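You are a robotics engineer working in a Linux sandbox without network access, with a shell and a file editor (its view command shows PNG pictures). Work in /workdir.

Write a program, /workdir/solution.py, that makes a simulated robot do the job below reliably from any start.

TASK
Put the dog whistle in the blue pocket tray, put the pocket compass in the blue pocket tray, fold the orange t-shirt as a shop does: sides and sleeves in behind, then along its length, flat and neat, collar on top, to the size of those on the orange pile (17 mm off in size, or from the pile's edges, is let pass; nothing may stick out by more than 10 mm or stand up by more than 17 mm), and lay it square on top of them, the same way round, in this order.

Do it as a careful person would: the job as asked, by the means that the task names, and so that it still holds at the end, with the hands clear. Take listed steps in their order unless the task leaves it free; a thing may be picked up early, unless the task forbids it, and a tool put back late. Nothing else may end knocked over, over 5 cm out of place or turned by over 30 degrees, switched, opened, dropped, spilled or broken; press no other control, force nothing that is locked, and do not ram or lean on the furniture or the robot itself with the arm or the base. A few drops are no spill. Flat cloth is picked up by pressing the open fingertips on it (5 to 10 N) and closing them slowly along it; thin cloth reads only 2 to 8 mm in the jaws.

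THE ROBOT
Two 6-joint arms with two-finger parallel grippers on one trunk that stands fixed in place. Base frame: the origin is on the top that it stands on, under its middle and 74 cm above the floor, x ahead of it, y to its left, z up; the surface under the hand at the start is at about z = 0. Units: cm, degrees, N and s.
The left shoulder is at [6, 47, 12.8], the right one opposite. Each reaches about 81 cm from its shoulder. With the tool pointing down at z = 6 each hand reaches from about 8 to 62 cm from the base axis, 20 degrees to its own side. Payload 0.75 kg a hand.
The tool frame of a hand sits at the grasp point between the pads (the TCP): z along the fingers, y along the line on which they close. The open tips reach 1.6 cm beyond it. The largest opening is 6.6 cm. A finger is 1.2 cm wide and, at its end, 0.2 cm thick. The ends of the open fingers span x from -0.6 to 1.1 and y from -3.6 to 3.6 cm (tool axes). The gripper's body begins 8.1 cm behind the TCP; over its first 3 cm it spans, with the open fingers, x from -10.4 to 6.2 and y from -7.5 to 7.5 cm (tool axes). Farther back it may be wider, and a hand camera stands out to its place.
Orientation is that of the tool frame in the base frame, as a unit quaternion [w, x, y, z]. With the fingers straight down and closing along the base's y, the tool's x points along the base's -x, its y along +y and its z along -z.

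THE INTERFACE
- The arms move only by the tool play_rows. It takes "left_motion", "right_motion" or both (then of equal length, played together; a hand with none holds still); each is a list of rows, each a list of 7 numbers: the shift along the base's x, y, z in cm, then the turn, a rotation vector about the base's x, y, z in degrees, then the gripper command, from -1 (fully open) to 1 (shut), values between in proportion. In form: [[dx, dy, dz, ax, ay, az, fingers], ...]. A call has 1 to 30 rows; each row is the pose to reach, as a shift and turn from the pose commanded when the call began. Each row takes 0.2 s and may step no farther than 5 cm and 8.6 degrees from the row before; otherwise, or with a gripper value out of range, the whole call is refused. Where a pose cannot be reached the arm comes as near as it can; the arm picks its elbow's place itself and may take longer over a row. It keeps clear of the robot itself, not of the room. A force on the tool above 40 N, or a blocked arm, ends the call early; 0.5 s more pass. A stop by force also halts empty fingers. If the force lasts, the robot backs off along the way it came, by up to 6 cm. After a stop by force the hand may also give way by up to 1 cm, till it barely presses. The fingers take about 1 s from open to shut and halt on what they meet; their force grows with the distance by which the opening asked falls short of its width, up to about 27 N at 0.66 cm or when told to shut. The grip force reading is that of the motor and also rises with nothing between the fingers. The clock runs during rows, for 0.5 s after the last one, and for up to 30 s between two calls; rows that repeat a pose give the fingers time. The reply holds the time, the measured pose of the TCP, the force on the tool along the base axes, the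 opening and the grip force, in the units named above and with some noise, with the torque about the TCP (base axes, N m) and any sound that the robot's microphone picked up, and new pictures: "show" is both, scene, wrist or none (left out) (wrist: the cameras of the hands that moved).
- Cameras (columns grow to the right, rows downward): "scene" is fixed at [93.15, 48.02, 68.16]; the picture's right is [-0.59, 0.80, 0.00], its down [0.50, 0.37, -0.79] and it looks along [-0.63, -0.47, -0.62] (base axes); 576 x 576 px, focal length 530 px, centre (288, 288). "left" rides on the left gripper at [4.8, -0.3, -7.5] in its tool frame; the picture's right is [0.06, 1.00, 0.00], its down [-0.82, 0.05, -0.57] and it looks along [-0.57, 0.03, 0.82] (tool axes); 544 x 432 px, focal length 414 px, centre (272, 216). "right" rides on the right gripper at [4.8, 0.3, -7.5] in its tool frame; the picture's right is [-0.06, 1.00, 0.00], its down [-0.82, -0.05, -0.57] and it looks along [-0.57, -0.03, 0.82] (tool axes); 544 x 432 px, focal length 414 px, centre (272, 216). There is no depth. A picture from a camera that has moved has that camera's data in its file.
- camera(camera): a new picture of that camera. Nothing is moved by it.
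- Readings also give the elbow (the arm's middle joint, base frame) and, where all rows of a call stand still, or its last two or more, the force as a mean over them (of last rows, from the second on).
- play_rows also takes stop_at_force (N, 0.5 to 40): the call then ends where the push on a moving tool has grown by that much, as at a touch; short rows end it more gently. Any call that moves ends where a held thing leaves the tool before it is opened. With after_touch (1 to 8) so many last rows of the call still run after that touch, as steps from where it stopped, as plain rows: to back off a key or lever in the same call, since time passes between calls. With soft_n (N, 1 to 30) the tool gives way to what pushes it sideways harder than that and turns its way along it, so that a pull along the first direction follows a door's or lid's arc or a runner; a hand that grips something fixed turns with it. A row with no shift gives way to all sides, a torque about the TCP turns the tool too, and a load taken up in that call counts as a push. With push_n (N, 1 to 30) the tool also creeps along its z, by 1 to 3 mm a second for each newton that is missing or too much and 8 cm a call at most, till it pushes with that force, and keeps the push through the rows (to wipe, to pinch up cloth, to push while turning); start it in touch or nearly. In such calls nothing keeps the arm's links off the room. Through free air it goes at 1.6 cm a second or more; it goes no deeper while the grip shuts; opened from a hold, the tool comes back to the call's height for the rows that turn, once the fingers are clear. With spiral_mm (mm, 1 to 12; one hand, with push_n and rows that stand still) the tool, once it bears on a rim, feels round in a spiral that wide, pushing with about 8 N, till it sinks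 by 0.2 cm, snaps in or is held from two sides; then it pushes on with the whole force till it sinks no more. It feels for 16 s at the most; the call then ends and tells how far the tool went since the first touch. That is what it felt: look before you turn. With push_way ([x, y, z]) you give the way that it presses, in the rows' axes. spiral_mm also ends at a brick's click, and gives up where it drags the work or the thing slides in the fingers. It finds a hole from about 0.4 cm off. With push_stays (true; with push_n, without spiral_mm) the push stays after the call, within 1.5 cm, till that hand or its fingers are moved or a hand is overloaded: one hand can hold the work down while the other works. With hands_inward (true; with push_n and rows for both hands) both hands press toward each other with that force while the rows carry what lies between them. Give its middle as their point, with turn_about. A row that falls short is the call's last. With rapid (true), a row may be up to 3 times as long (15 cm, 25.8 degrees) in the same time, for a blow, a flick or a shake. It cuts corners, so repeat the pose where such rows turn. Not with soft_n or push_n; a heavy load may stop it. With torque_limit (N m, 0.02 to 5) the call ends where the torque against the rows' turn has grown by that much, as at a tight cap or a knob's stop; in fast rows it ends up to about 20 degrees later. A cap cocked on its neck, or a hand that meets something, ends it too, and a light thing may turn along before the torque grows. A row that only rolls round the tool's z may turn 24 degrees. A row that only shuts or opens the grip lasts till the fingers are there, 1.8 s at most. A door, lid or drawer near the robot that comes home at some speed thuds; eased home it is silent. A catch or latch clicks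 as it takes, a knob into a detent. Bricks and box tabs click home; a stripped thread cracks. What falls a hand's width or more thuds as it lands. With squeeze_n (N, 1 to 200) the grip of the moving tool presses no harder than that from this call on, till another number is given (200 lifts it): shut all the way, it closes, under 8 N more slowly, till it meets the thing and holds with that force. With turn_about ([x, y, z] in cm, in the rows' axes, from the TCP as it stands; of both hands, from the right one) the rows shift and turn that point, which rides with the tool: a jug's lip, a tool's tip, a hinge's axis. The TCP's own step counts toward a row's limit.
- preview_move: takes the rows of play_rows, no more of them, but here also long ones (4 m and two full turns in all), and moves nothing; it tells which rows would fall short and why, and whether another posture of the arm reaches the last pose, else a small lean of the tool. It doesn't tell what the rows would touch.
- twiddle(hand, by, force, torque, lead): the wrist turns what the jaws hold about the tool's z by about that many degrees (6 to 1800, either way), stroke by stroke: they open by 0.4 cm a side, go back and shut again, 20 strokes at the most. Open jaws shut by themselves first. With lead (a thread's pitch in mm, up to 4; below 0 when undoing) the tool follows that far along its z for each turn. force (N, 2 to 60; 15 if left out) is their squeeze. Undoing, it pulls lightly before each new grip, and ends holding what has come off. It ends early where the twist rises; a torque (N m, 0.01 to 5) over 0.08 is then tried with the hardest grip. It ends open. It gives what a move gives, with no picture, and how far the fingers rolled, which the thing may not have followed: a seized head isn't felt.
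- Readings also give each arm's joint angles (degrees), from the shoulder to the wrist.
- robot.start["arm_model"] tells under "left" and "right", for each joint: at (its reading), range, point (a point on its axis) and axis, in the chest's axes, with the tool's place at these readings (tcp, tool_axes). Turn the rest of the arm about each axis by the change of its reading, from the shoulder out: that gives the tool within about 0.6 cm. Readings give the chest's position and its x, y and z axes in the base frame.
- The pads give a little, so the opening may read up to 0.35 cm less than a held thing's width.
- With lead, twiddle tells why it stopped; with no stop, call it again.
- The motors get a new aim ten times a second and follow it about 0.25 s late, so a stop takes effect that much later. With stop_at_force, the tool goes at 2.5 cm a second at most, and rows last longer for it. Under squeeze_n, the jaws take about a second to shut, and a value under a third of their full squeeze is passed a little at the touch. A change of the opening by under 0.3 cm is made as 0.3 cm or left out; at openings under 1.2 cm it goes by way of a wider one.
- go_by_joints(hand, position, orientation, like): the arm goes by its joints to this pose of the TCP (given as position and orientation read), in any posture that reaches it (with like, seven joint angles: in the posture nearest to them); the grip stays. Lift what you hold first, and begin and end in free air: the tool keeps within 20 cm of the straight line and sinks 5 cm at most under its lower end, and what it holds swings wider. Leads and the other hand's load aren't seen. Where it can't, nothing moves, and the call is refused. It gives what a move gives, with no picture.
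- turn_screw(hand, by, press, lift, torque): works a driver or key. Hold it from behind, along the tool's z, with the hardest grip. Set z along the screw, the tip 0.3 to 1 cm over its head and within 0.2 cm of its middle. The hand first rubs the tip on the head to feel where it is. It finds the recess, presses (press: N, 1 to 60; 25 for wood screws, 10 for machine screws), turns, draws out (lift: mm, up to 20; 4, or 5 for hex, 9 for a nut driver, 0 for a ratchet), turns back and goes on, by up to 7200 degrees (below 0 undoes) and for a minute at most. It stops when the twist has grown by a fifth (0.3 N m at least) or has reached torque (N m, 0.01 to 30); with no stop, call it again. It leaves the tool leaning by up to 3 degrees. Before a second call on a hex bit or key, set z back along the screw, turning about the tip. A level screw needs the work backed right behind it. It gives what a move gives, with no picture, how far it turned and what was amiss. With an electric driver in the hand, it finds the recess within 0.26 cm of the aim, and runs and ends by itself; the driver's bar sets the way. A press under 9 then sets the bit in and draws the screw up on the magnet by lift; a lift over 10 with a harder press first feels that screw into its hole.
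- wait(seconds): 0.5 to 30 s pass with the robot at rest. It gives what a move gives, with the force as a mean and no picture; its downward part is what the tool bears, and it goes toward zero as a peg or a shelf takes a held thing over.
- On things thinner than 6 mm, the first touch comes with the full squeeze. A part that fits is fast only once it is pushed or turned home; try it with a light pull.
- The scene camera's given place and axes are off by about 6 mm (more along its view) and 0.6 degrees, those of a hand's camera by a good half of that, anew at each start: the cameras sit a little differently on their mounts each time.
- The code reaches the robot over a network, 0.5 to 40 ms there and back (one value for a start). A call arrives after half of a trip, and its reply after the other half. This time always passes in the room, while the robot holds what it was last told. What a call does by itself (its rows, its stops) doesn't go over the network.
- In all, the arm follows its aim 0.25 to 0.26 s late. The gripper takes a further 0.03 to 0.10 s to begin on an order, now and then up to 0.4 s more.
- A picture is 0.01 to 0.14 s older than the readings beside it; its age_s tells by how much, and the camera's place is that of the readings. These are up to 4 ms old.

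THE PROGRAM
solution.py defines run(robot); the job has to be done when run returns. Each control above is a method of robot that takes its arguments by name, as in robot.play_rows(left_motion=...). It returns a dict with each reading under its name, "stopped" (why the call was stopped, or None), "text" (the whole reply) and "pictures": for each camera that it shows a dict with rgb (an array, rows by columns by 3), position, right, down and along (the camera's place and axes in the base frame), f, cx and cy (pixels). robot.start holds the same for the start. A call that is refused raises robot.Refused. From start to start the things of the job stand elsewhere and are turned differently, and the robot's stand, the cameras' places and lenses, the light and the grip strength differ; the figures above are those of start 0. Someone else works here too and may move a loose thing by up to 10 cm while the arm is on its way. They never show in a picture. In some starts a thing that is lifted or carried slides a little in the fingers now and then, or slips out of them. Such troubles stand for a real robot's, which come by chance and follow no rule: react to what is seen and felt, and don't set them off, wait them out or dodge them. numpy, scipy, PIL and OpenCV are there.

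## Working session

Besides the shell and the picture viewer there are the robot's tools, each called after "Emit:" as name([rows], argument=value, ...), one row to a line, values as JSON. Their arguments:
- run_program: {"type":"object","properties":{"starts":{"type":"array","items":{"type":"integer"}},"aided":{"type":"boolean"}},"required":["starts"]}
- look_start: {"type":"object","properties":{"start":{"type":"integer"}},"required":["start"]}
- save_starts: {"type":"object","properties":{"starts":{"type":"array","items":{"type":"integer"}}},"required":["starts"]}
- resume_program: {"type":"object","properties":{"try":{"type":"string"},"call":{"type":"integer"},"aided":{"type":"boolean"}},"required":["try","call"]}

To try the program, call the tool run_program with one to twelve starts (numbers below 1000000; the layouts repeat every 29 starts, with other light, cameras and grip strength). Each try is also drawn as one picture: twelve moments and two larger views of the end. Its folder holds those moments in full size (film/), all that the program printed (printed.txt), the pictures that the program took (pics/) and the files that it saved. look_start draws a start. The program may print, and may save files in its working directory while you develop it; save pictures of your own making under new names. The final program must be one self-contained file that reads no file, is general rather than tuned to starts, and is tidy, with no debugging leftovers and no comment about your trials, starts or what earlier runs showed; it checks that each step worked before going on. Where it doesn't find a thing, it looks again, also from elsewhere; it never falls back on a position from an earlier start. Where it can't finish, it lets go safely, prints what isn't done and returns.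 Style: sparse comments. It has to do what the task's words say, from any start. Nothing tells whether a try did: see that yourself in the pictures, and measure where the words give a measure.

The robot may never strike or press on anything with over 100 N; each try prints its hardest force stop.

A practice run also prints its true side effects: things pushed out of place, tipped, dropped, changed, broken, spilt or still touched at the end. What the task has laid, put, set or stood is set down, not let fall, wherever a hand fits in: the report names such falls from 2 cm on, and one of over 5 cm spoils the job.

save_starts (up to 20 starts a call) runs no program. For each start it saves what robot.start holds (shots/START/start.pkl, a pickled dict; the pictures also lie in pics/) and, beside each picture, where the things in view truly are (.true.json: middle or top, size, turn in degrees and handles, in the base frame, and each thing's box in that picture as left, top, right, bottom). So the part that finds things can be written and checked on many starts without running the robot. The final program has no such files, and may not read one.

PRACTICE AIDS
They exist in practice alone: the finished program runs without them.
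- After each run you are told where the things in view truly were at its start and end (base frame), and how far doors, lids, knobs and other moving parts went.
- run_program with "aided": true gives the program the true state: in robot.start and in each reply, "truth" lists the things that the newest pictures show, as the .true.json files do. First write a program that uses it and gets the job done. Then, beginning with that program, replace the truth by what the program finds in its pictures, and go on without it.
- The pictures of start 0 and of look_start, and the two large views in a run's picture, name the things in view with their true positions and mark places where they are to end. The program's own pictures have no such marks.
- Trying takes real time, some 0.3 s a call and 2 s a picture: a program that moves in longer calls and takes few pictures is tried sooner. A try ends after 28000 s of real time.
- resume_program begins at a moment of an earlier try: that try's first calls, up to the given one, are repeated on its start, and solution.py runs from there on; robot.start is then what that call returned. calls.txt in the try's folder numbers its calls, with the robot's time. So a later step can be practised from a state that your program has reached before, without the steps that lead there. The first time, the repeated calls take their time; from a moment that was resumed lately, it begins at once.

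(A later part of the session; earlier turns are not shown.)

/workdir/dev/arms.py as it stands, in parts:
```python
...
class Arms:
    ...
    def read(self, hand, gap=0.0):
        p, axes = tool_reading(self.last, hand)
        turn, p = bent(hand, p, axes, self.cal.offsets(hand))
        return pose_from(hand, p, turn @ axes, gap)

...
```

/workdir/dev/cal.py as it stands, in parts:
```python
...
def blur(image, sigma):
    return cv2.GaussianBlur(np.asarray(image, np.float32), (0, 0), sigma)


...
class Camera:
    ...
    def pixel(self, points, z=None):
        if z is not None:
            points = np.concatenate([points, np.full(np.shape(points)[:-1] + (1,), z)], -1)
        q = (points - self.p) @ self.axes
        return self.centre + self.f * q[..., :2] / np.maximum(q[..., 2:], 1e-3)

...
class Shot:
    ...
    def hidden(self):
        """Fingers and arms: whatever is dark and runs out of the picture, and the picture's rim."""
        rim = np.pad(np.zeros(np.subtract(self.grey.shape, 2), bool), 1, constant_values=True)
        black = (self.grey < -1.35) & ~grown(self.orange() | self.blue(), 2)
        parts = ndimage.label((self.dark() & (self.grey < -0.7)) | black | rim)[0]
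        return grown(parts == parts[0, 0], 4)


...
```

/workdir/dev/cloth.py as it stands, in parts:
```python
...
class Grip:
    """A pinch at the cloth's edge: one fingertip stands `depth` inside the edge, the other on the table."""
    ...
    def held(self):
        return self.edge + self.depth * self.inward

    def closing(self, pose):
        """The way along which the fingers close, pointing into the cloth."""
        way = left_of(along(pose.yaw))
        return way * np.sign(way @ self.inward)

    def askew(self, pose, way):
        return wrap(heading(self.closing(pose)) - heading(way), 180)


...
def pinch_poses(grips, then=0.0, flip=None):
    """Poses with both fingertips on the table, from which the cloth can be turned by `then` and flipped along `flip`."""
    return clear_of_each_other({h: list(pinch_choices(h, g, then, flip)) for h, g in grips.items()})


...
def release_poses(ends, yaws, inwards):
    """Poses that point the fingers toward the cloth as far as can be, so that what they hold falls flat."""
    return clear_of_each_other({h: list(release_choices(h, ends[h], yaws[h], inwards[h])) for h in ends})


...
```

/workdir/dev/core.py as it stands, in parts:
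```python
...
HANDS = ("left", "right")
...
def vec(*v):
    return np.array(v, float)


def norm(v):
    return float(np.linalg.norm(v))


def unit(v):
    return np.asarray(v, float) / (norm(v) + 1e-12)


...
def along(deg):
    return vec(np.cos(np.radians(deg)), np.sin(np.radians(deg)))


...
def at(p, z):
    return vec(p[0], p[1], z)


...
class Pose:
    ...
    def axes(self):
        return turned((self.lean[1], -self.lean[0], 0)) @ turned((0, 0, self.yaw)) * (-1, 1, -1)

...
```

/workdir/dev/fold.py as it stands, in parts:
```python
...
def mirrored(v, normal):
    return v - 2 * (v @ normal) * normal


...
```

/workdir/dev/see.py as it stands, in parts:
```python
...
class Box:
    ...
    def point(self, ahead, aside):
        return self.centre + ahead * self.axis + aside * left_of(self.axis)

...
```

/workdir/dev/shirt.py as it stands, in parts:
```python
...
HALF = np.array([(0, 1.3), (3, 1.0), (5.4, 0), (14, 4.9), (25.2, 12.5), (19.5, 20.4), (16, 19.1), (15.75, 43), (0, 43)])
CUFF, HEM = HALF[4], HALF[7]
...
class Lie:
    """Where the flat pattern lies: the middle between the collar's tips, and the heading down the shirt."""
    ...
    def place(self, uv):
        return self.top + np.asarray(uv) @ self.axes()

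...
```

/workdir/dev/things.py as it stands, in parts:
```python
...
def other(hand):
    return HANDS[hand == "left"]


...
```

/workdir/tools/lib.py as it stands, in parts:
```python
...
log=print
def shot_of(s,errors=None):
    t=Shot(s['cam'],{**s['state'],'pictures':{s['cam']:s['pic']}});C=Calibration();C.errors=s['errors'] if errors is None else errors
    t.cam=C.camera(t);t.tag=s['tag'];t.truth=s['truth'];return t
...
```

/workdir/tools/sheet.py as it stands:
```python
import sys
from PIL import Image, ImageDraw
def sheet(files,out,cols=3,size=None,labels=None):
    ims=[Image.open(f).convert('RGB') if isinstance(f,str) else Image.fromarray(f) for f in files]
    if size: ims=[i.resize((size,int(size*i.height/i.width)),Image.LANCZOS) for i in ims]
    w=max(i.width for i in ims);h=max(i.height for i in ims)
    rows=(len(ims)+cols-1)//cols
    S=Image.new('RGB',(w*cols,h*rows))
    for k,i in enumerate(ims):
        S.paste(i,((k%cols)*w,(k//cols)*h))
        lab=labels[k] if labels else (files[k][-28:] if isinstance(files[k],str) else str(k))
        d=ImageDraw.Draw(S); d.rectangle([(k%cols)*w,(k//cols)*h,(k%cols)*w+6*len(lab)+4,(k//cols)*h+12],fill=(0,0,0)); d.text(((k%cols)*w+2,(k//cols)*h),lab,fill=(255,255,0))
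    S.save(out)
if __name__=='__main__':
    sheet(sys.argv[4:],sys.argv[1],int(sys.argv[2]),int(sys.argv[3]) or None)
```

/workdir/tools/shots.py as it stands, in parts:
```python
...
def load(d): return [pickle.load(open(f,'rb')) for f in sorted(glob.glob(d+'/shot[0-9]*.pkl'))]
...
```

```bash
cd /workdir && cat tools/lib.py tools/states.py tools/mock2.py; python3 - <<'E'
import json
print(open('start0/pics/000_scene.json').read()[:600])
import glob
f=sorted(glob.glob('shots/0/pics/*scene.true.json'))[0]
for t in json.load(open(f)): print(t)
E
cat runs/019_start21/printed.txt | head -30; ls runs/019_start21 | grep -v -E 'shot|arms'
```

```text
"""exec this to get all pieces plus helpers for saved shots"""
import sys,glob,pickle,re,os,time
sys.path.insert(0,'/workdir/tools')
for _n in 'core cal arms see things shirt cloth fold'.split():
    if os.path.exists(f'/workdir/dev/{_n}.py'): exec(open(f'/workdir/dev/{_n}.py').read())
from shots import load,dirs
from sheet import sheet as contact
np.set_printoptions(precision=1,suppress=True,linewidth=170)
log=print
def shot_of(s,errors=None):
    t=Shot(s['cam'],{**s['state'],'pictures':{s['cam']:s['pic']}});C=Calibration();C.errors=s['errors'] if errors is None else errors
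    t.cam=C.camera(t);t.tag=s['tag'];t.truth=s['truth'];return t
def true_pile(s):
    T=[t for t in s['truth'] if t['name'].startswith('folded')]
    return Box(vec(*T[0]['centre'][:2]),along(T[0]['yaw']-90),vec(22.9,18.9)) if T else Box(vec(0,-90),vec(1,0),vec(1,1))
class Plan:
    def __init__(s,shot,x=(0,64),y=(-16,48),px=6,z=.4):
        s.x,s.y,s.px=x,y,px
        G=np.stack(np.meshgrid(np.arange(x[1],x[0],-1/px),np.arange(y[1],y[0],-1/px),indexing='ij'),-1)
        u=np.clip(shot.cam.pixel(G,z),-9,9999).astype(np.float32);s.im=cv2.remap(shot.rgb,u[...,0],u[...,1],cv2.INTER_CUBIC)
    def uv(s,p): return int(round((s.y[1]-p[1])*s.px)),int(round((s.x[1]-p[0])*s.px))
    def dots(s,P,c=(0,0,255),r=0):
        for p in P: cv2.circle(s.im,s.uv(p),r,c,-1)
    def line(s,P,c=(0,0,255)): cv2.polylines(s.im,[np.array([s.uv(p) for p in P])],True,c)
    def text(s,t,p,c=(0,0,255)): cv2.putText(s.im,t,tuple(np.add(s.uv(p),(-7,4))),0,.4,c)
    def marks(s,truth):
        for t in truth or []:
            if t['name']=='orange t-shirt' and 'own_corners' in t:
                for n,p in zip(('H0','H1','S2','S3','N'),t['own_corners']+[t['neck']]): s.text(n,p)
"""states.py OUT COLS RUN STARTS TAGREGEX [px x0 x1 y0 y1]: one merged top-down view per tagged look"""
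exec(open('/workdir/tools/lib.py').read())
out,cols,run,starts,tag=sys.argv[1:6];px,x0,x1,y0,y1=[float(a) for a in sys.argv[6:]] or (3.6,0,62,-22,44)
ims=[];labs=[]
for r in run.split('+'):
  for d in dirs(r,starts):
    S=load(d);group=[]
    for i,s in enumerate(S):
        if not re.search(tag,s['tag']): continue
        if s['cam']!='scene': group.append((i,s))
        if group and (s['cam']=='scene' or i+1==len(S) or S[i+1]['tag']!=s['tag']):
            P=None
            for j,g in group[::-1]:
                sh=shot_of(g);Q=Plan(sh,(x0,x1),(y0,y1),px)
                if P is None: P=Q;continue
                sh.rgb=np.repeat(255*np.uint8(~grown(sh.hidden(),4))[...,None],3,2);M=Plan(sh,(x0,x1),(y0,y1),px).im[...,0]>200
                P.im[M]=Q.im[M]
            P.marks(s['truth']);ims.append(P.im);labs.append(f"{d.split('/')[-1].replace('_start','/')} #{group[0][0]} {s['tag']}");group=[]
contact(ims,out,int(cols),None,labs)
"""Dry run of the cloth steps on made-up outlines: exec'd with G = solution globals."""
import sys, os, runpy, numpy as np, cv2
sys.path.insert(0,'/workdir/tools')
from mock import Mock
k=int(sys.argv[1]) if len(sys.argv)>1 else 0
os.makedirs(f'/tmp/m/start{k}',exist_ok=True); os.chdir(f'/tmp/m/start{k}')
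G={'__name__':'sol'}; exec(open('/workdir/solution.py').read(),G); globals().update({a:b for a,b in G.items() if a!='__name__'})
G['Calibration'].fit=lambda *a:None
G['state']=lambda *a:None
def fake(poly,ink=20):
    s=Sheet.__new__(Sheet); m=np.zeros(GRID.shape[:2],np.uint8)
    cv2.fillPoly(m,[np.int32(np.round((poly-CORNER)/CELL))[:,::-1]],1)
    s.cells=m>0; s.points,s.normals,_=resampled(poly); s.ink=ink; s.gaps=np.array([[-99,0.]]); s.cut=0; s.area=m.sum()*CELL**2
    return s
FULL=np.vstack([HALF,HALF[-2:0:-1]*(-1,1)])
def fresh(): return Arms(Spy(Mock(k,G)))
{"position": [93.15, 48.02, 68.16], "right": [-0.5943, 0.8043, 0.0], "down": [0.4966, 0.3669, -0.7866], "along": [-0.6326, -0.4674, -0.6175], "f": 529.5, "cx": 288.0, "cy": 288.0, "age_s": 0.11}
time_s
things
calls.txt
film
film.png
log.txt
pics
printed.txt
solution.py
```

```bash
cd /workdir && python3 - <<'E'
import json,glob
f=sorted(glob.glob('shots/0/pics/*scene.true.json'))[0]
for t in json.load(open(f))['things']: print(t)
E
sed -n 75,170p dev/cal.py; cat tools/mock.py
```

```text
{'name': 'dog whistle', 'centre': [50.6, -10.0, 0.9], 'size': [5.2, 2.0, 1.8], 'yaw': -24.0, 'tilt': 0, 'foot_top_z': [0.0, 1.8], 'box': [155, 335, 186, 357]}
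{'name': 'blue pocket tray', 'top': [51.2, -25.1, 0.4], 'size': [14.4, 9.4], 'yaw': 71.0}
{'name': 'pocket compass', 'centre': [43.4, 0.5, 0.9], 'size': [4.6, 4.6, 1.8], 'yaw': -152.0, 'tilt': 0, 'foot_top_z': [0.0, 1.8], 'box': [222, 334, 253, 359]}
{'name': 'orange t-shirt', 'centre': [43.9, 33.8, 2.2], 'corners': [[53.3, 28.8, 0.6], [45.9, 47.4, 3.3], [32.4, 27.3, 0.7], [46.2, 21.9, 2.4]], 'top_z': 6.3, 'own_corners': [[48.2, 31.9, 0.1], [44.6, 35.2, 2.2], [52.4, 27.4, 0.3], [46.9, 41.3, 0.1]], 'lies_open': 0.24, 'neck': [34.1, 25.8, 0.4], 'box': [332, 372, 497, 510]}
{'name': 'folded orange t-shirt', 'centre': [24.2, -27.4, 3.1], 'size': [18.9, 22.9, 2.1], 'yaw': 77.0, 'tilt': 0, 'foot_top_z': [2.1, 4.2], 'box': [140, 210, 256, 275]}
{'name': 'folded orange t-shirt', 'centre': [23.3, -27.3, 1.0], 'size': [18.9, 22.9, 2.1], 'yaw': 75.0, 'tilt': 0, 'foot_top_z': [-0.2, 2.2], 'box': [143, 246, 256, 280]}
{'name': 'pocket tray', 'centre': [51.2, -25.1, 1.4], 'size': [15.0, 10.0, 2.8], 'yaw': 71.0, 'tilt': 0, 'foot_top_z': [0.0, 2.8], 'box': [71, 278, 151, 350]}

    def blue(self):
        return grown(grown((self.tint[..., 1] - self.tint[..., 0] > 0.55) & (self.tint[..., 1] > 0.2), -2), 2)

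    def brass(self):
        return (self.tint[..., 1] < -0.4) & (self.tint[..., 0] < -0.36 * self.tint[..., 1])

    def dark(self):
        return (self.grey < -0.45) & (self.tint[..., 1] > -0.25) & ~grown(self.orange() | self.blue(), 2)

    def hidden(self):
        """Fingers and arms: whatever is dark and runs out of the picture, and the picture's rim."""
        rim = np.pad(np.zeros(np.subtract(self.grey.shape, 2), bool), 1, constant_values=True)
        black = (self.grey < -1.35) & ~grown(self.orange() | self.blue(), 2)
        parts = ndimage.label((self.dark() & (self.grey < -0.7)) | black | rim)[0]
        return grown(parts == parts[0, 0], 4)


class Calibration:
    """Joint offsets and camera mounts, found by making the table's grain agree between pictures."""
    SLOT = {"scene": slice(0, 6), "left": slice(6, 18), "right": slice(18, 30)}
    SPREAD = vec(*[0.5] * 6, *[1, 0.5, 0.5, 3, 1.5, 2.5, 0.22, 0.22, 0.22, 0.25, 0.25, 0.25] * 2)

    def __init__(self):
        self.errors = np.zeros(30)
        self.doubt = np.diag(self.SPREAD ** 2)

    def offsets(self, hand):
        return self.errors[self.SLOT[hand]][:6]

    def camera(self, shot, errors=None):
        e, cam = (self.errors if errors is None else errors)[self.SLOT[shot.name]], shot.given
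        if shot.tool is None:
            return replace(cam, p=cam.p + e[:3], axes=turned(e[3:]) @ cam.axes)
        p, axes = shot.tool
        turn, tip = bent(shot.name, p, axes, e[:6])
        return replace(cam, p=tip + turn @ (cam.p - p + axes @ e[6:9]), axes=turn @ turned(axes @ e[9:]) @ cam.axes)

    def grain(self, shot):
        cam = self.camera(shot)
        mask = (cam.plan(shot.bare()) > 0.99).astype(np.float32)
        grey = cam.plan(blur(shot.grey, max(0.3, 0.4 * CELL * cam.f / cam.p[2]))) * mask
        fine, coarse = (blur(grey, s / CELL) / (blur(mask, s / CELL) + 1e-6) for s in (0.35, 1.5))
        mask = grown(mask, -3).astype(np.float32)
        band = (fine - coarse) * mask
        spread = np.sqrt(blur(band ** 2, 3 / CELL) / (blur(mask, 3 / CELL) + 1e-6))
        return np.clip(band / (spread + 5e-4), -2.5, 2.5), mask

    @staticmethod
    def matches(first, second, half, reach):
        (a, mask_a), (b, mask_b) = first, second
        shared = cv2.blur(mask_a * mask_b, (2 * half + 1,) * 2)
        edge, found = half + reach, []
        for i, j in edge + (half + 4) * np.argwhere(shared[edge:-edge:half + 4, edge:-edge:half + 4] > 0.65):
            near, far = np.s_[i - half:i + half + 1, j - half:j + half + 1], np.s_[i - edge:i + edge + 1, j - edge:j + edge + 1]
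            both, power_a, power_b = (cv2.matchTemplate(big, small, cv2.TM_CCORR) for big, small in (
                (b[far], a[near]), (mask_b[far], a[near] ** 2), (b[far] ** 2, mask_a[near])))
            score = both / np.sqrt(np.maximum(power_a * power_b, (1.2 * half) ** 4))
            p, q = np.unravel_index(score.argmax(), score.shape)
            if score[p, q] > 0.5 and 0 < min(p, q) and max(p, q) < 2 * reach:
                peak = [0.5 * (s[0] - s[2]) / (s[0] - 2 * s[1] + s[2]) for s in (score[p - 1:p + 2, q], score[p, q - 1:q + 2])]
                found.append((GRID[i, j], GRID[i, j] + CELL * (vec(p, q) - reach + peak)))
        return np.array(found)

    def fit(self, shots):
        for half, reach, scales in ((22, 24, (4, 2, 1)), (20, 14, (1, 0.5)), (16, 6, (0.4, 0.2)), (16, 3, (0.2, 0.15))):
            cams, grains = [self.camera(s) for s in shots], [self.grain(s) for s in shots]
            pairs = [(i, j, self.matches(grains[i], grains[j], half, reach)) for i in range(len(shots)) for j in range(i)]
            pairs = [(i, j, cams[i].pixel(m[:, 0], 0), cams[j].pixel(m[:, 1], 0)) for i, j, m in pairs if len(m)]
            if not pairs:
                return

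            def misfit(errors):
                now = [self.camera(s, errors) for s in shots]
                return np.vstack([now[i].ground(u) - now[j].ground(v) for i, j, u, v in pairs])

            for scale in np.repeat(scales, 2):
                off = misfit(self.errors)
                weight = np.repeat(1 / (1.5 * scale * (1 + (off ** 2).sum(1) / (2 * scale) ** 2)), 2)
                slope = np.stack([(misfit(self.errors + d) - off).ravel() * weight for d in 1e-3 * np.eye(30)], 1) * 1e3
                self.doubt = np.linalg.inv(slope.T @ slope + np.diag(self.SPREAD ** -2))
                self.errors = self.errors - self.doubt @ (slope.T @ (off.ravel() * weight) + self.errors / self.SPREAD ** 2)

    def tip_doubt(self, hand):
        pose = facing(hand, vec(32, 0.2 * SHOULDER[hand][1], 1))
        slope = np.stack([bent(hand, pose.p, pose.axes(), d)[1] - pose.p for d in np.eye(6)], 1)
        return np.sqrt(np.trace(slope @ self.doubt[self.SLOT[hand], self.SLOT[hand]][:6, :6] @ slope.T))

"""Kinematic stand-in for the robot: checks row limits and reach. Pictures are the start's scene picture warped on the table plane."""
import pickle, json, numpy as np, sys, runpy, time, cv2
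from scipy.spatial.transform import Rotation as Rot
class Mock:
    class Refused(Exception): pass
    def __init__(s,k,G):
        s.start=pickle.load(open(f'/workdir/shots/{k}/start.pkl','rb')); s.G=G
        s.start['truth']=json.load(open(f'/workdir/shots/{k}/pics/000_scene.true.json'))['things']
        s.st={k:v for k,v in s.start.items() if k!='pictures'}
    def camera(s,camera):
        pic=s.start['pictures'][camera]
        if camera!='scene':
            p0,A0=s.G['tool_reading'](s.start,camera);p,A=s.G['tool_reading'](s.st,camera);R=A@A0.T
            pic={**pic,'position':p+R@(pic['position']-p0),**{k:R@pic[k] for k in('right','down','along')}}
            c=s.G['Shot'](camera,{**s.st,'pictures':{camera:pic}}).given;sc=s.G['Shot']('scene',s.start)
            u=np.clip(sc.given.pixel(c.ground(np.stack(np.mgrid[:432,:544][::-1],-1)),0),-9,9999).astype(np.float32)
            pic['rgb']=cv2.remap(sc.rgb,u[...,0],u[...,1],cv2.INTER_LINEAR)
        return {'pictures':{camera:pic},'truth':s.start['truth']}
    def wait(s,seconds): s.st={**s.st,'clock':round(s.st['clock']+seconds,1)};return s.st
    def play_rows(s,**kw):
        st=dict(s.st); st['text']='';k=3 if kw.get('rapid') else 1
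        for h in('left','right'):
            m=kw.get(h+'_motion')
            if not m: continue
            assert len(m)<=30
            p0=np.array(st[h+'_position']);w,x,y,z=st[h+'_orientation'];r0=Rot.from_quat([x,y,z,w]);pp,rp=p0,r0
            for r in m:
                p=p0+r[:3];R=Rot.from_rotvec(r[3:6],degrees=True)*r0
                assert np.linalg.norm(p-pp)<=5*k and np.degrees((R*rp.inv()).magnitude())<=8.6*k,(h,r)
                q=s.G['pose_from'](h,p,R.as_matrix(),0); sn=s.G['strain'](h,q)
                if sn>3: print('   strain',h,round(sn),p,np.round(s.G['joints'](h,q)))
                pp,rp=p,R
            x,y,z,w=rp.as_quat(); st[h+'_position']=list(pp); st[h+'_orientation']=[w,x,y,z]; st[h+'_grip_width']=round(max(.3,3.3*(1-m[-1][6])),2); n=len(m)
        st['clock']=round(st['clock']+.2*n+.5,1); s.st=st; return st
if __name__=='__main__':
    import os; os.makedirs('/tmp/m/start%s'%sys.argv[1],exist_ok=True); os.chdir('/tmp/m/start%s'%sys.argv[1])
    G=runpy.run_path('/workdir/solution.py'); G['Calibration'].fit=lambda *a:None; G['Calibration'].tip_doubt=lambda *a:0
    G['run'](Mock(int(sys.argv[1]),G))
```

View /workdir/runs/019_start21/film.png

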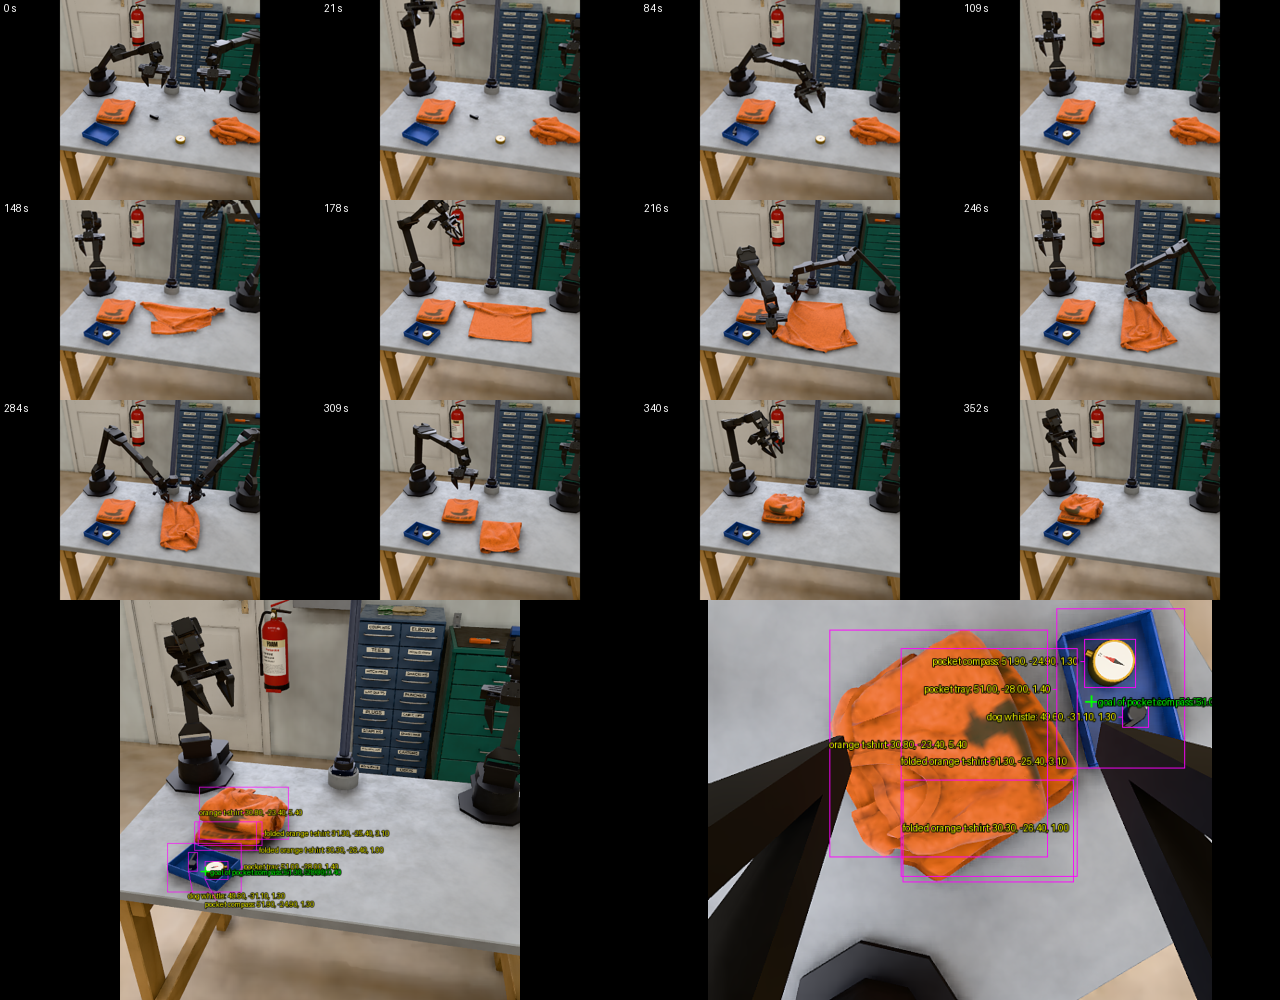

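```bash
cd /workdir && export OMP_NUM_THREADS=1 && python3 tools/states.py view/a.png 4 019 0,6,10,21,26,2 'spread|side|packet' 5.2 5 60 -20 38 && python3 -c "
from PIL import Image; print(Image.open('view/a.png').size)"
```

```text
(1208, 1716)
```

View /workdir/view/a.png

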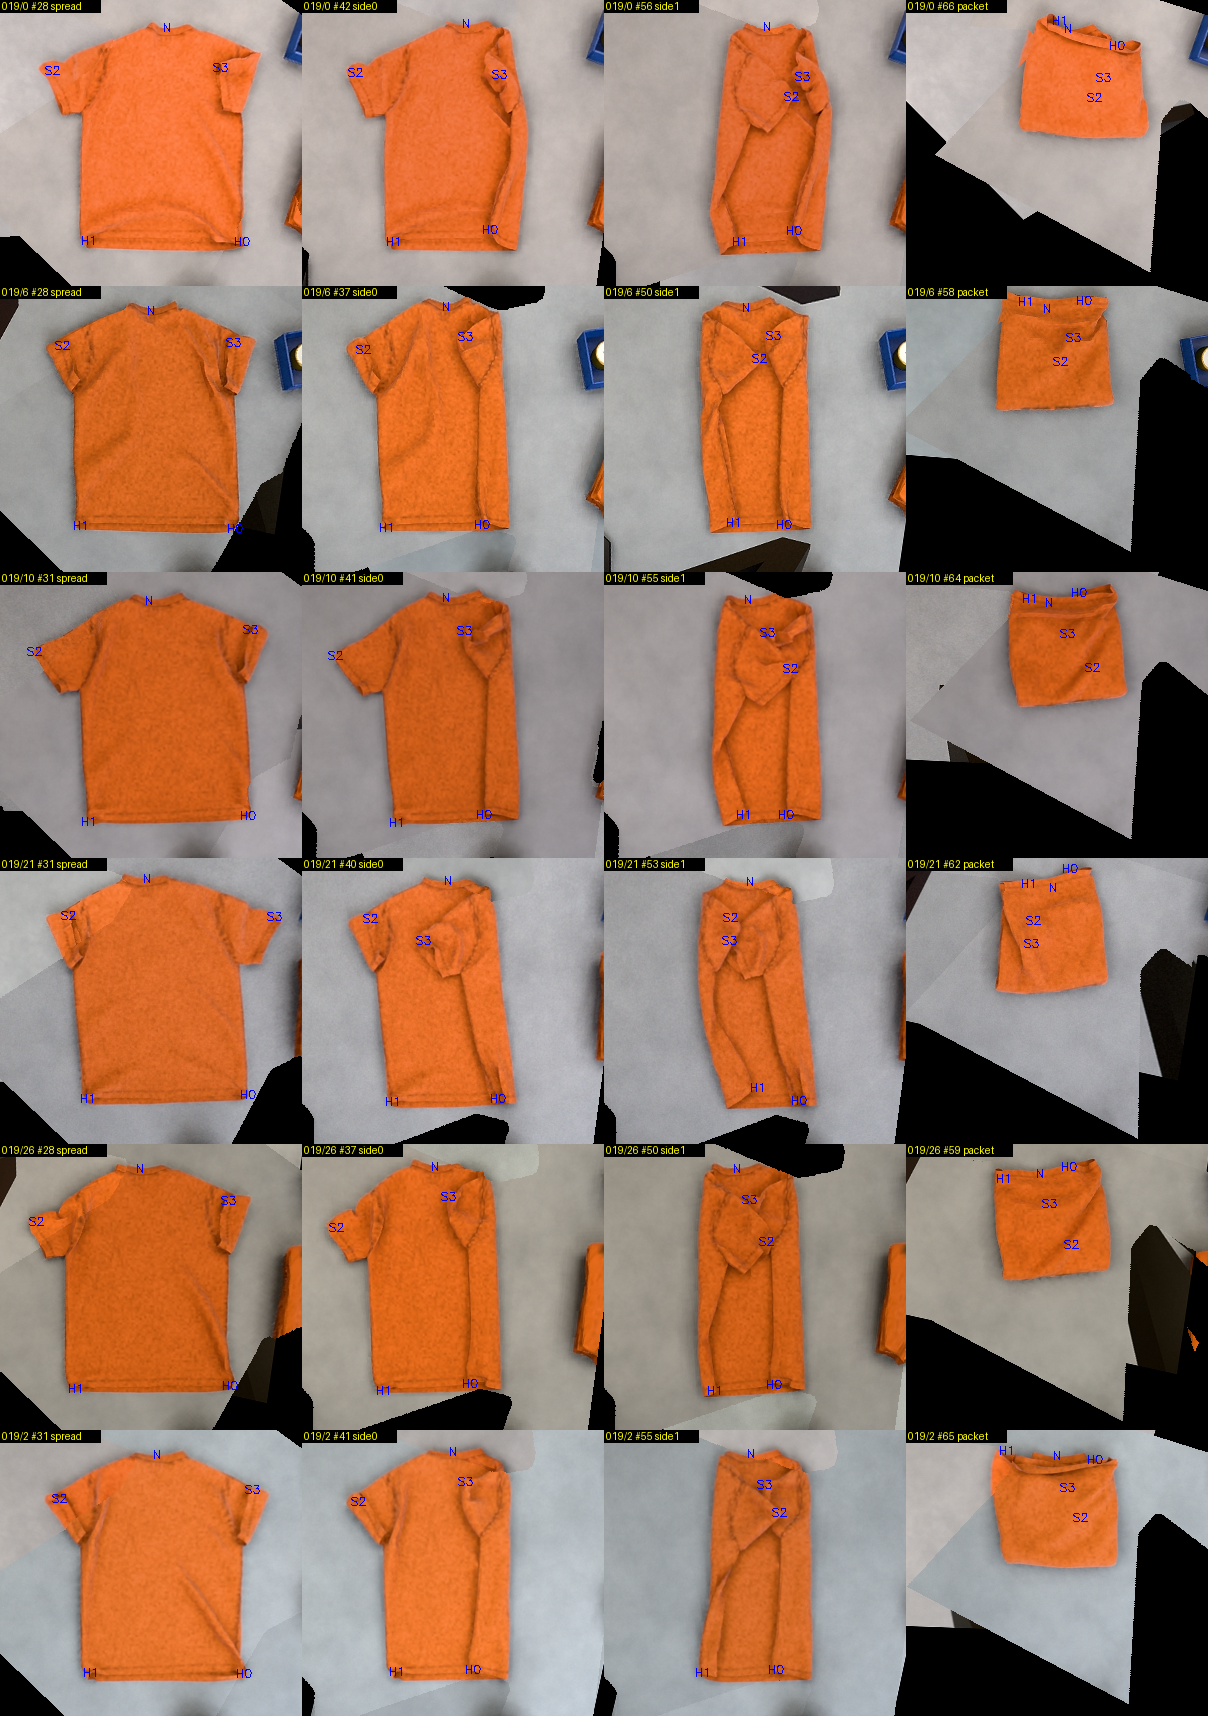

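```bash
cd /workdir && export OMP_NUM_THREADS=1
cat > /tmp/s1.py <<'E'
exec(open('/workdir/tools/lib.py').read())
for k in (6,21,26,10):
    S=load(f'/workdir/runs/019_start{k}')
    print(k,[(i,s['cam'][0],s['tag']) for i,s in enumerate(S) if s['tag'] in('packet','side1','piled','back')])
E
python3 /tmp/s1.py; python3 tools/shots.py view/a.png 4 350 019 6,21,26,10 left,right,scene 'packet'
```

```text
6 [(50, 'l', 'side1'), (51, 's', 'side1'), (58, 'l', 'packet'), (59, 'r', 'packet'), (60, 's', 'packet'), (61, 's', 'packet')]
21 [(53, 'l', 'side1'), (54, 'r', 'side1'), (55, 's', 'side1'), (62, 'l', 'packet'), (63, 'l', 'packet'), (64, 's', 'packet'), (65, 's', 'packet'), (66, 's', 'packet'), (79, 'r', 'piled'), (80, 's', 'piled'), (81, 'r', 'back'), (82, 's', 'back')]
26 [(50, 'l', 'side1'), (51, 'r', 'side1'), (52, 's', 'side1'), (59, 'l', 'packet'), (60, 'l', 'packet'), (61, 's', 'packet'), (62, 's', 'packet'), (63, 's', 'packet'), (76, 'r', 'piled'), (77, 's', 'piled'), (78, 'r', 'back'), (79, 's', 'back')]
10 [(55, 'l', 'side1'), (56, 'r', 'side1'), (57, 's', 'side1'), (64, 'l', 'packet'), (65, 'r', 'packet'), (66, 's', 'packet'), (67, 's', 'packet')]
```

```bash
cd /workdir && export OMP_NUM_THREADS=1 && cat > /tmp/s2.py <<'E'
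exec(open('/workdir/tools/lib.py').read())
def relief(shots, box, px=0.15, zs=np.arange(-0.4,10,0.2), win=0.7):
    G=np.stack(np.meshgrid(np.arange(box[1],box[0],-px),np.arange(box[3],box[2],-px),indexing='ij'),-1)
    ims=[]
    for s in shots:
        g=np.log(s.rgb.astype(np.float32).mean(-1)+4)
        k=s.cam.f/norm(s.cam.p-at(G.mean((0,1)),2))
        b=blur(g,max(.5,.12*k))-blur(g,.5*k)
        ims.append((b,(~s.hidden()).astype(np.float32)))
    vol=[]
    for z in zs:
        P=[]
        for s,(b,m) in zip(shots,ims):
            u=np.clip(s.cam.pixel(G,z),-9,9999).astype(np.float32)
            a=cv2.remap(b,u[...,0],u[...,1],cv2.INTER_LINEAR);w=cv2.remap(m,u[...,0],u[...,1],cv2.INTER_LINEAR)
            P.append(np.clip(a/(np.sqrt(blur(a*a,win/px))+1e-4),-2,2)*w)
        sc=sum(blur(P[i]*P[j],win/px) for i in range(len(P)) for j in range(i))
        vol.append(sc)
    vol=np.array(vol);k=vol.argmax(0)
    u=shots[0].cam.pixel(np.dstack([G,zs[k]])).astype(np.float32)
    return zs[k],vol.max(0),cv2.remap(shots[0].rgb,u[...,0],u[...,1],cv2.INTER_LINEAR)
ims=[];labs=[]
for k,idx,box in ((6,(58,59),(26,60,-10,24)),(10,(64,65),(26,60,-10,24)),(26,(50,51),(6,60,-10,24)),(10,(55,56),(6,60,-10,24))):
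    S=load(f'/workdir/runs/019_start{k}');sh=[shot_of(S[i]) for i in idx]
    print([s.cam.p for s in sh],[t['top_z'] for t in S[idx[-1]+1]['truth'] if t['name']=='orange t-shirt'])
    z,sc,im=relief(sh,box)
    c=cv2.applyColorMap(np.uint8(np.clip(z/5,0,1)*255),cv2.COLORMAP_JET)[...,::-1].copy();c[sc<.25]=0
    ims+=[im,c];labs+=[str(k),'']
contact(ims,'view/a.png',4,None,labs)
E
python3 /tmp/s2.py
```

```text
[array([44.2, 17.5, 45.1]), array([41.2, -0.2, 42.9])] [4.1]
[array([43.5, 16. , 45.2]), array([39.4, -2.3, 42.8])] [4.1]
[array([12.3, 15.3, 61.7]), array([ 6.1, -2.5, 49.4])] [4.2]
[array([11.9, 14.3, 61.2]), array([11.3, -3.2, 48.6])] [3.1]
```

View /workdir/view/a.png

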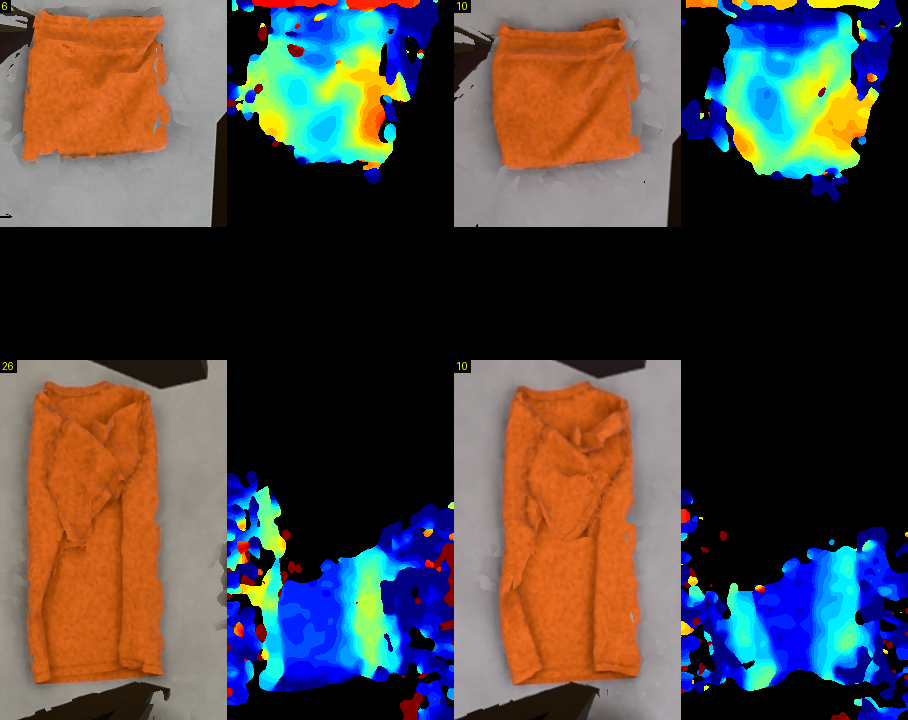

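```bash
cd /workdir && export OMP_NUM_THREADS=1
cat > /tmp/f1.py <<'E'
exec(open('/workdir/tools/lib.py').read())
def feas(lie,side,half=8.5,hemv=43):
    across,down=lie.axes()*[[side],[1]]
    own=HANDS[int(across[1]<0)]
    cuff=Grip(lie.place(CUFF*(side,1)),unit(-across+.2*down)); hem=Grip(lie.place(vec(15.75*side,hemv)),-unit(across+down*(hemv==43)))
    grips={own:cuff,other(own):hem};way=-across;line=lie.top+half*across
    poses=pinch_poses(grips,flip=way)
    if not poses: return 'p'
    ends={h:at(line+mirrored(g.held()-line,way),1) for h,g in grips.items()}
    turns={h:-2*grips[h].askew(q,way) for h,q in poses.items()}
    inw={h:mirrored(grips[h].closing(q),way) for h,q in poses.items()}
    final=release_poses(ends,{h:q.yaw+turns[h] for h,q in poses.items()},inw)
    if not final: return 'r'
    return str(int(norm(poses[other(own)].lean)//10))
for hx in (9,12,15):
  print('hem x',hx)
  for turn in (-10,0,10,20):
    row=[]
    for hy in (-4,-2,0,2,4,6,8):
        lie=Lie(vec(hx,hy)+43*along(turn),180+turn)
        row.append(feas(lie,-1)+feas(lie,1))
    print(' axis',turn,row,flush=True)
E
time python3 /tmp/f1.py
python3 - <<'E'
import pickle,numpy as np
exec(open('/workdir/tools/lib.py').read())
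L=pickle.load(open('/workdir/tools/layouts.pkl','rb'))
print(L[0])
E
```

```text
hem x 9
 axis -10 ['p0', 'p1', 'p1', 'pp', '0p', '0p', '0p']
 axis 0 ['p0', 'p1', '11', '1p', '0p', '0p', '0p']
 axis 10 ['p0', 'pp', '1p', '1p', '0p', '0p', '0p']
 axis 20 ['pp', '2p', '3p', '1p', '0p', '0p', 'rp']
hem x 12
 axis -10 ['p1', '11', '12', '12', '03', '0p', '0p']
 axis 0 ['p0', '21', '11', '12', '0p', '0p', '0p']
 axis 10 ['30', '21', '21', '11', '1p', '0p', 'rp']
 axis 20 ['30', '20', '2p', '1p', '0p', 'rp', 'rp']
hem x 15
 axis -10 ['21', '21', '13', '13', '03', '04', '04']
 axis 0 ['31', '21', '22', '12', '13', '03', '04']
 axis 10 ['30', '31', '31', '12', '12', '03', 'r3']
 axis 20 ['30', '31', '21', '11', 'r2', 'r3', 'r3']
({'centre': array([ 24.2, -27.4]), 'axis': array([ 1. , -0.2]), 'size': array([22.9, 18.9])}, {'centre': array([ 51.2, -25.1]), 'axis': array([0.3, 0.9]), 'size': array([15., 10.])})
real	2m20.104s
user	2m19.700s
sys	0m0.217s
```

```bash
cd /workdir && export OMP_NUM_THREADS=1 && cat > /tmp/f2.py <<'E'
exec(open('/workdir/tools/lib.py').read())
L=pickle.load(open('/workdir/tools/layouts.pkl','rb'))
EDGE={12:54,13:48,14:57,20:56,23:51}
px=2.1
def uv(p): return (int((45-p[1])*px),int((66-p[0])*px))
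def poly(im,P,c): cv2.polylines(im,[np.array([uv(p) for p in P])],True,c,1,cv2.LINE_AA)
def corners(b): return [b.point(*(b.size/2*s)) for s in ((1,1),(1,-1),(-1,-1),(-1,1))]
FULL=np.vstack([HALF,HALF[-2:0:-1]*(-1,1)])
ims=[];labs=[]
for k in range(29):
    im=np.full((int(74*px),int(112*px),3),255,np.uint8)
    if k in L:
        p,t=[Box(**b) for b in L[k]]
        poly(im,corners(p),(255,120,0));poly(im,corners(t),(0,0,255))
    e=EDGE.get(k,61.5);poly(im,[(e,60),(e,-70)],(0,0,0))
    for c,r in (((0,0),4.5),((6,-47),9),((6,47),9)): cv2.circle(im,uv(c),int(r*px),(0,0,0))
    lie=Lie(vec(13,1)+43*along(12),192);poly(im,lie.place(FULL),(0,160,0))
    ims.append(im);labs.append(str(k))
contact(ims,'view/a.png',6,None,labs)
E
python3 /tmp/f2.py
```

```text
Traceback (most recent call last):
  File "/tmp/f2.py", line 13, in <module>
    p,t=[Box(**b) for b in L[k]]
         ~~~^^^^^
TypeError: __main__.Box() argument after ** must be a mapping, not NoneType
```

View /workdir/view/a.png

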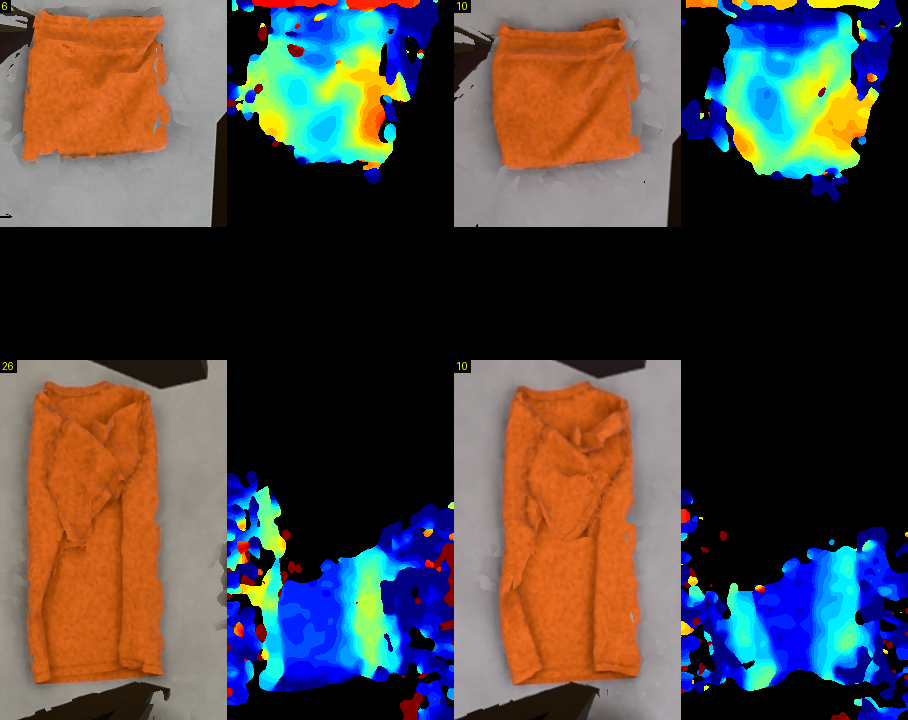

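```bash
cd /workdir && export OMP_NUM_THREADS=1 && python3 - <<'E'
s=open('/tmp/f2.py').read()
s=s.replace("""        p,t=[Box(**b) for b in L[k]]
        poly(im,corners(p),(255,120,0));poly(im,corners(t),(0,0,255))""","""        for b,c in zip(L[k],((255,120,0),(0,0,255))):
            if b: poly(im,corners(Box(**b)),c)""")
open('/tmp/f2.py','w').write(s)
E
python3 /tmp/f2.py
```

```text
(no output)
```

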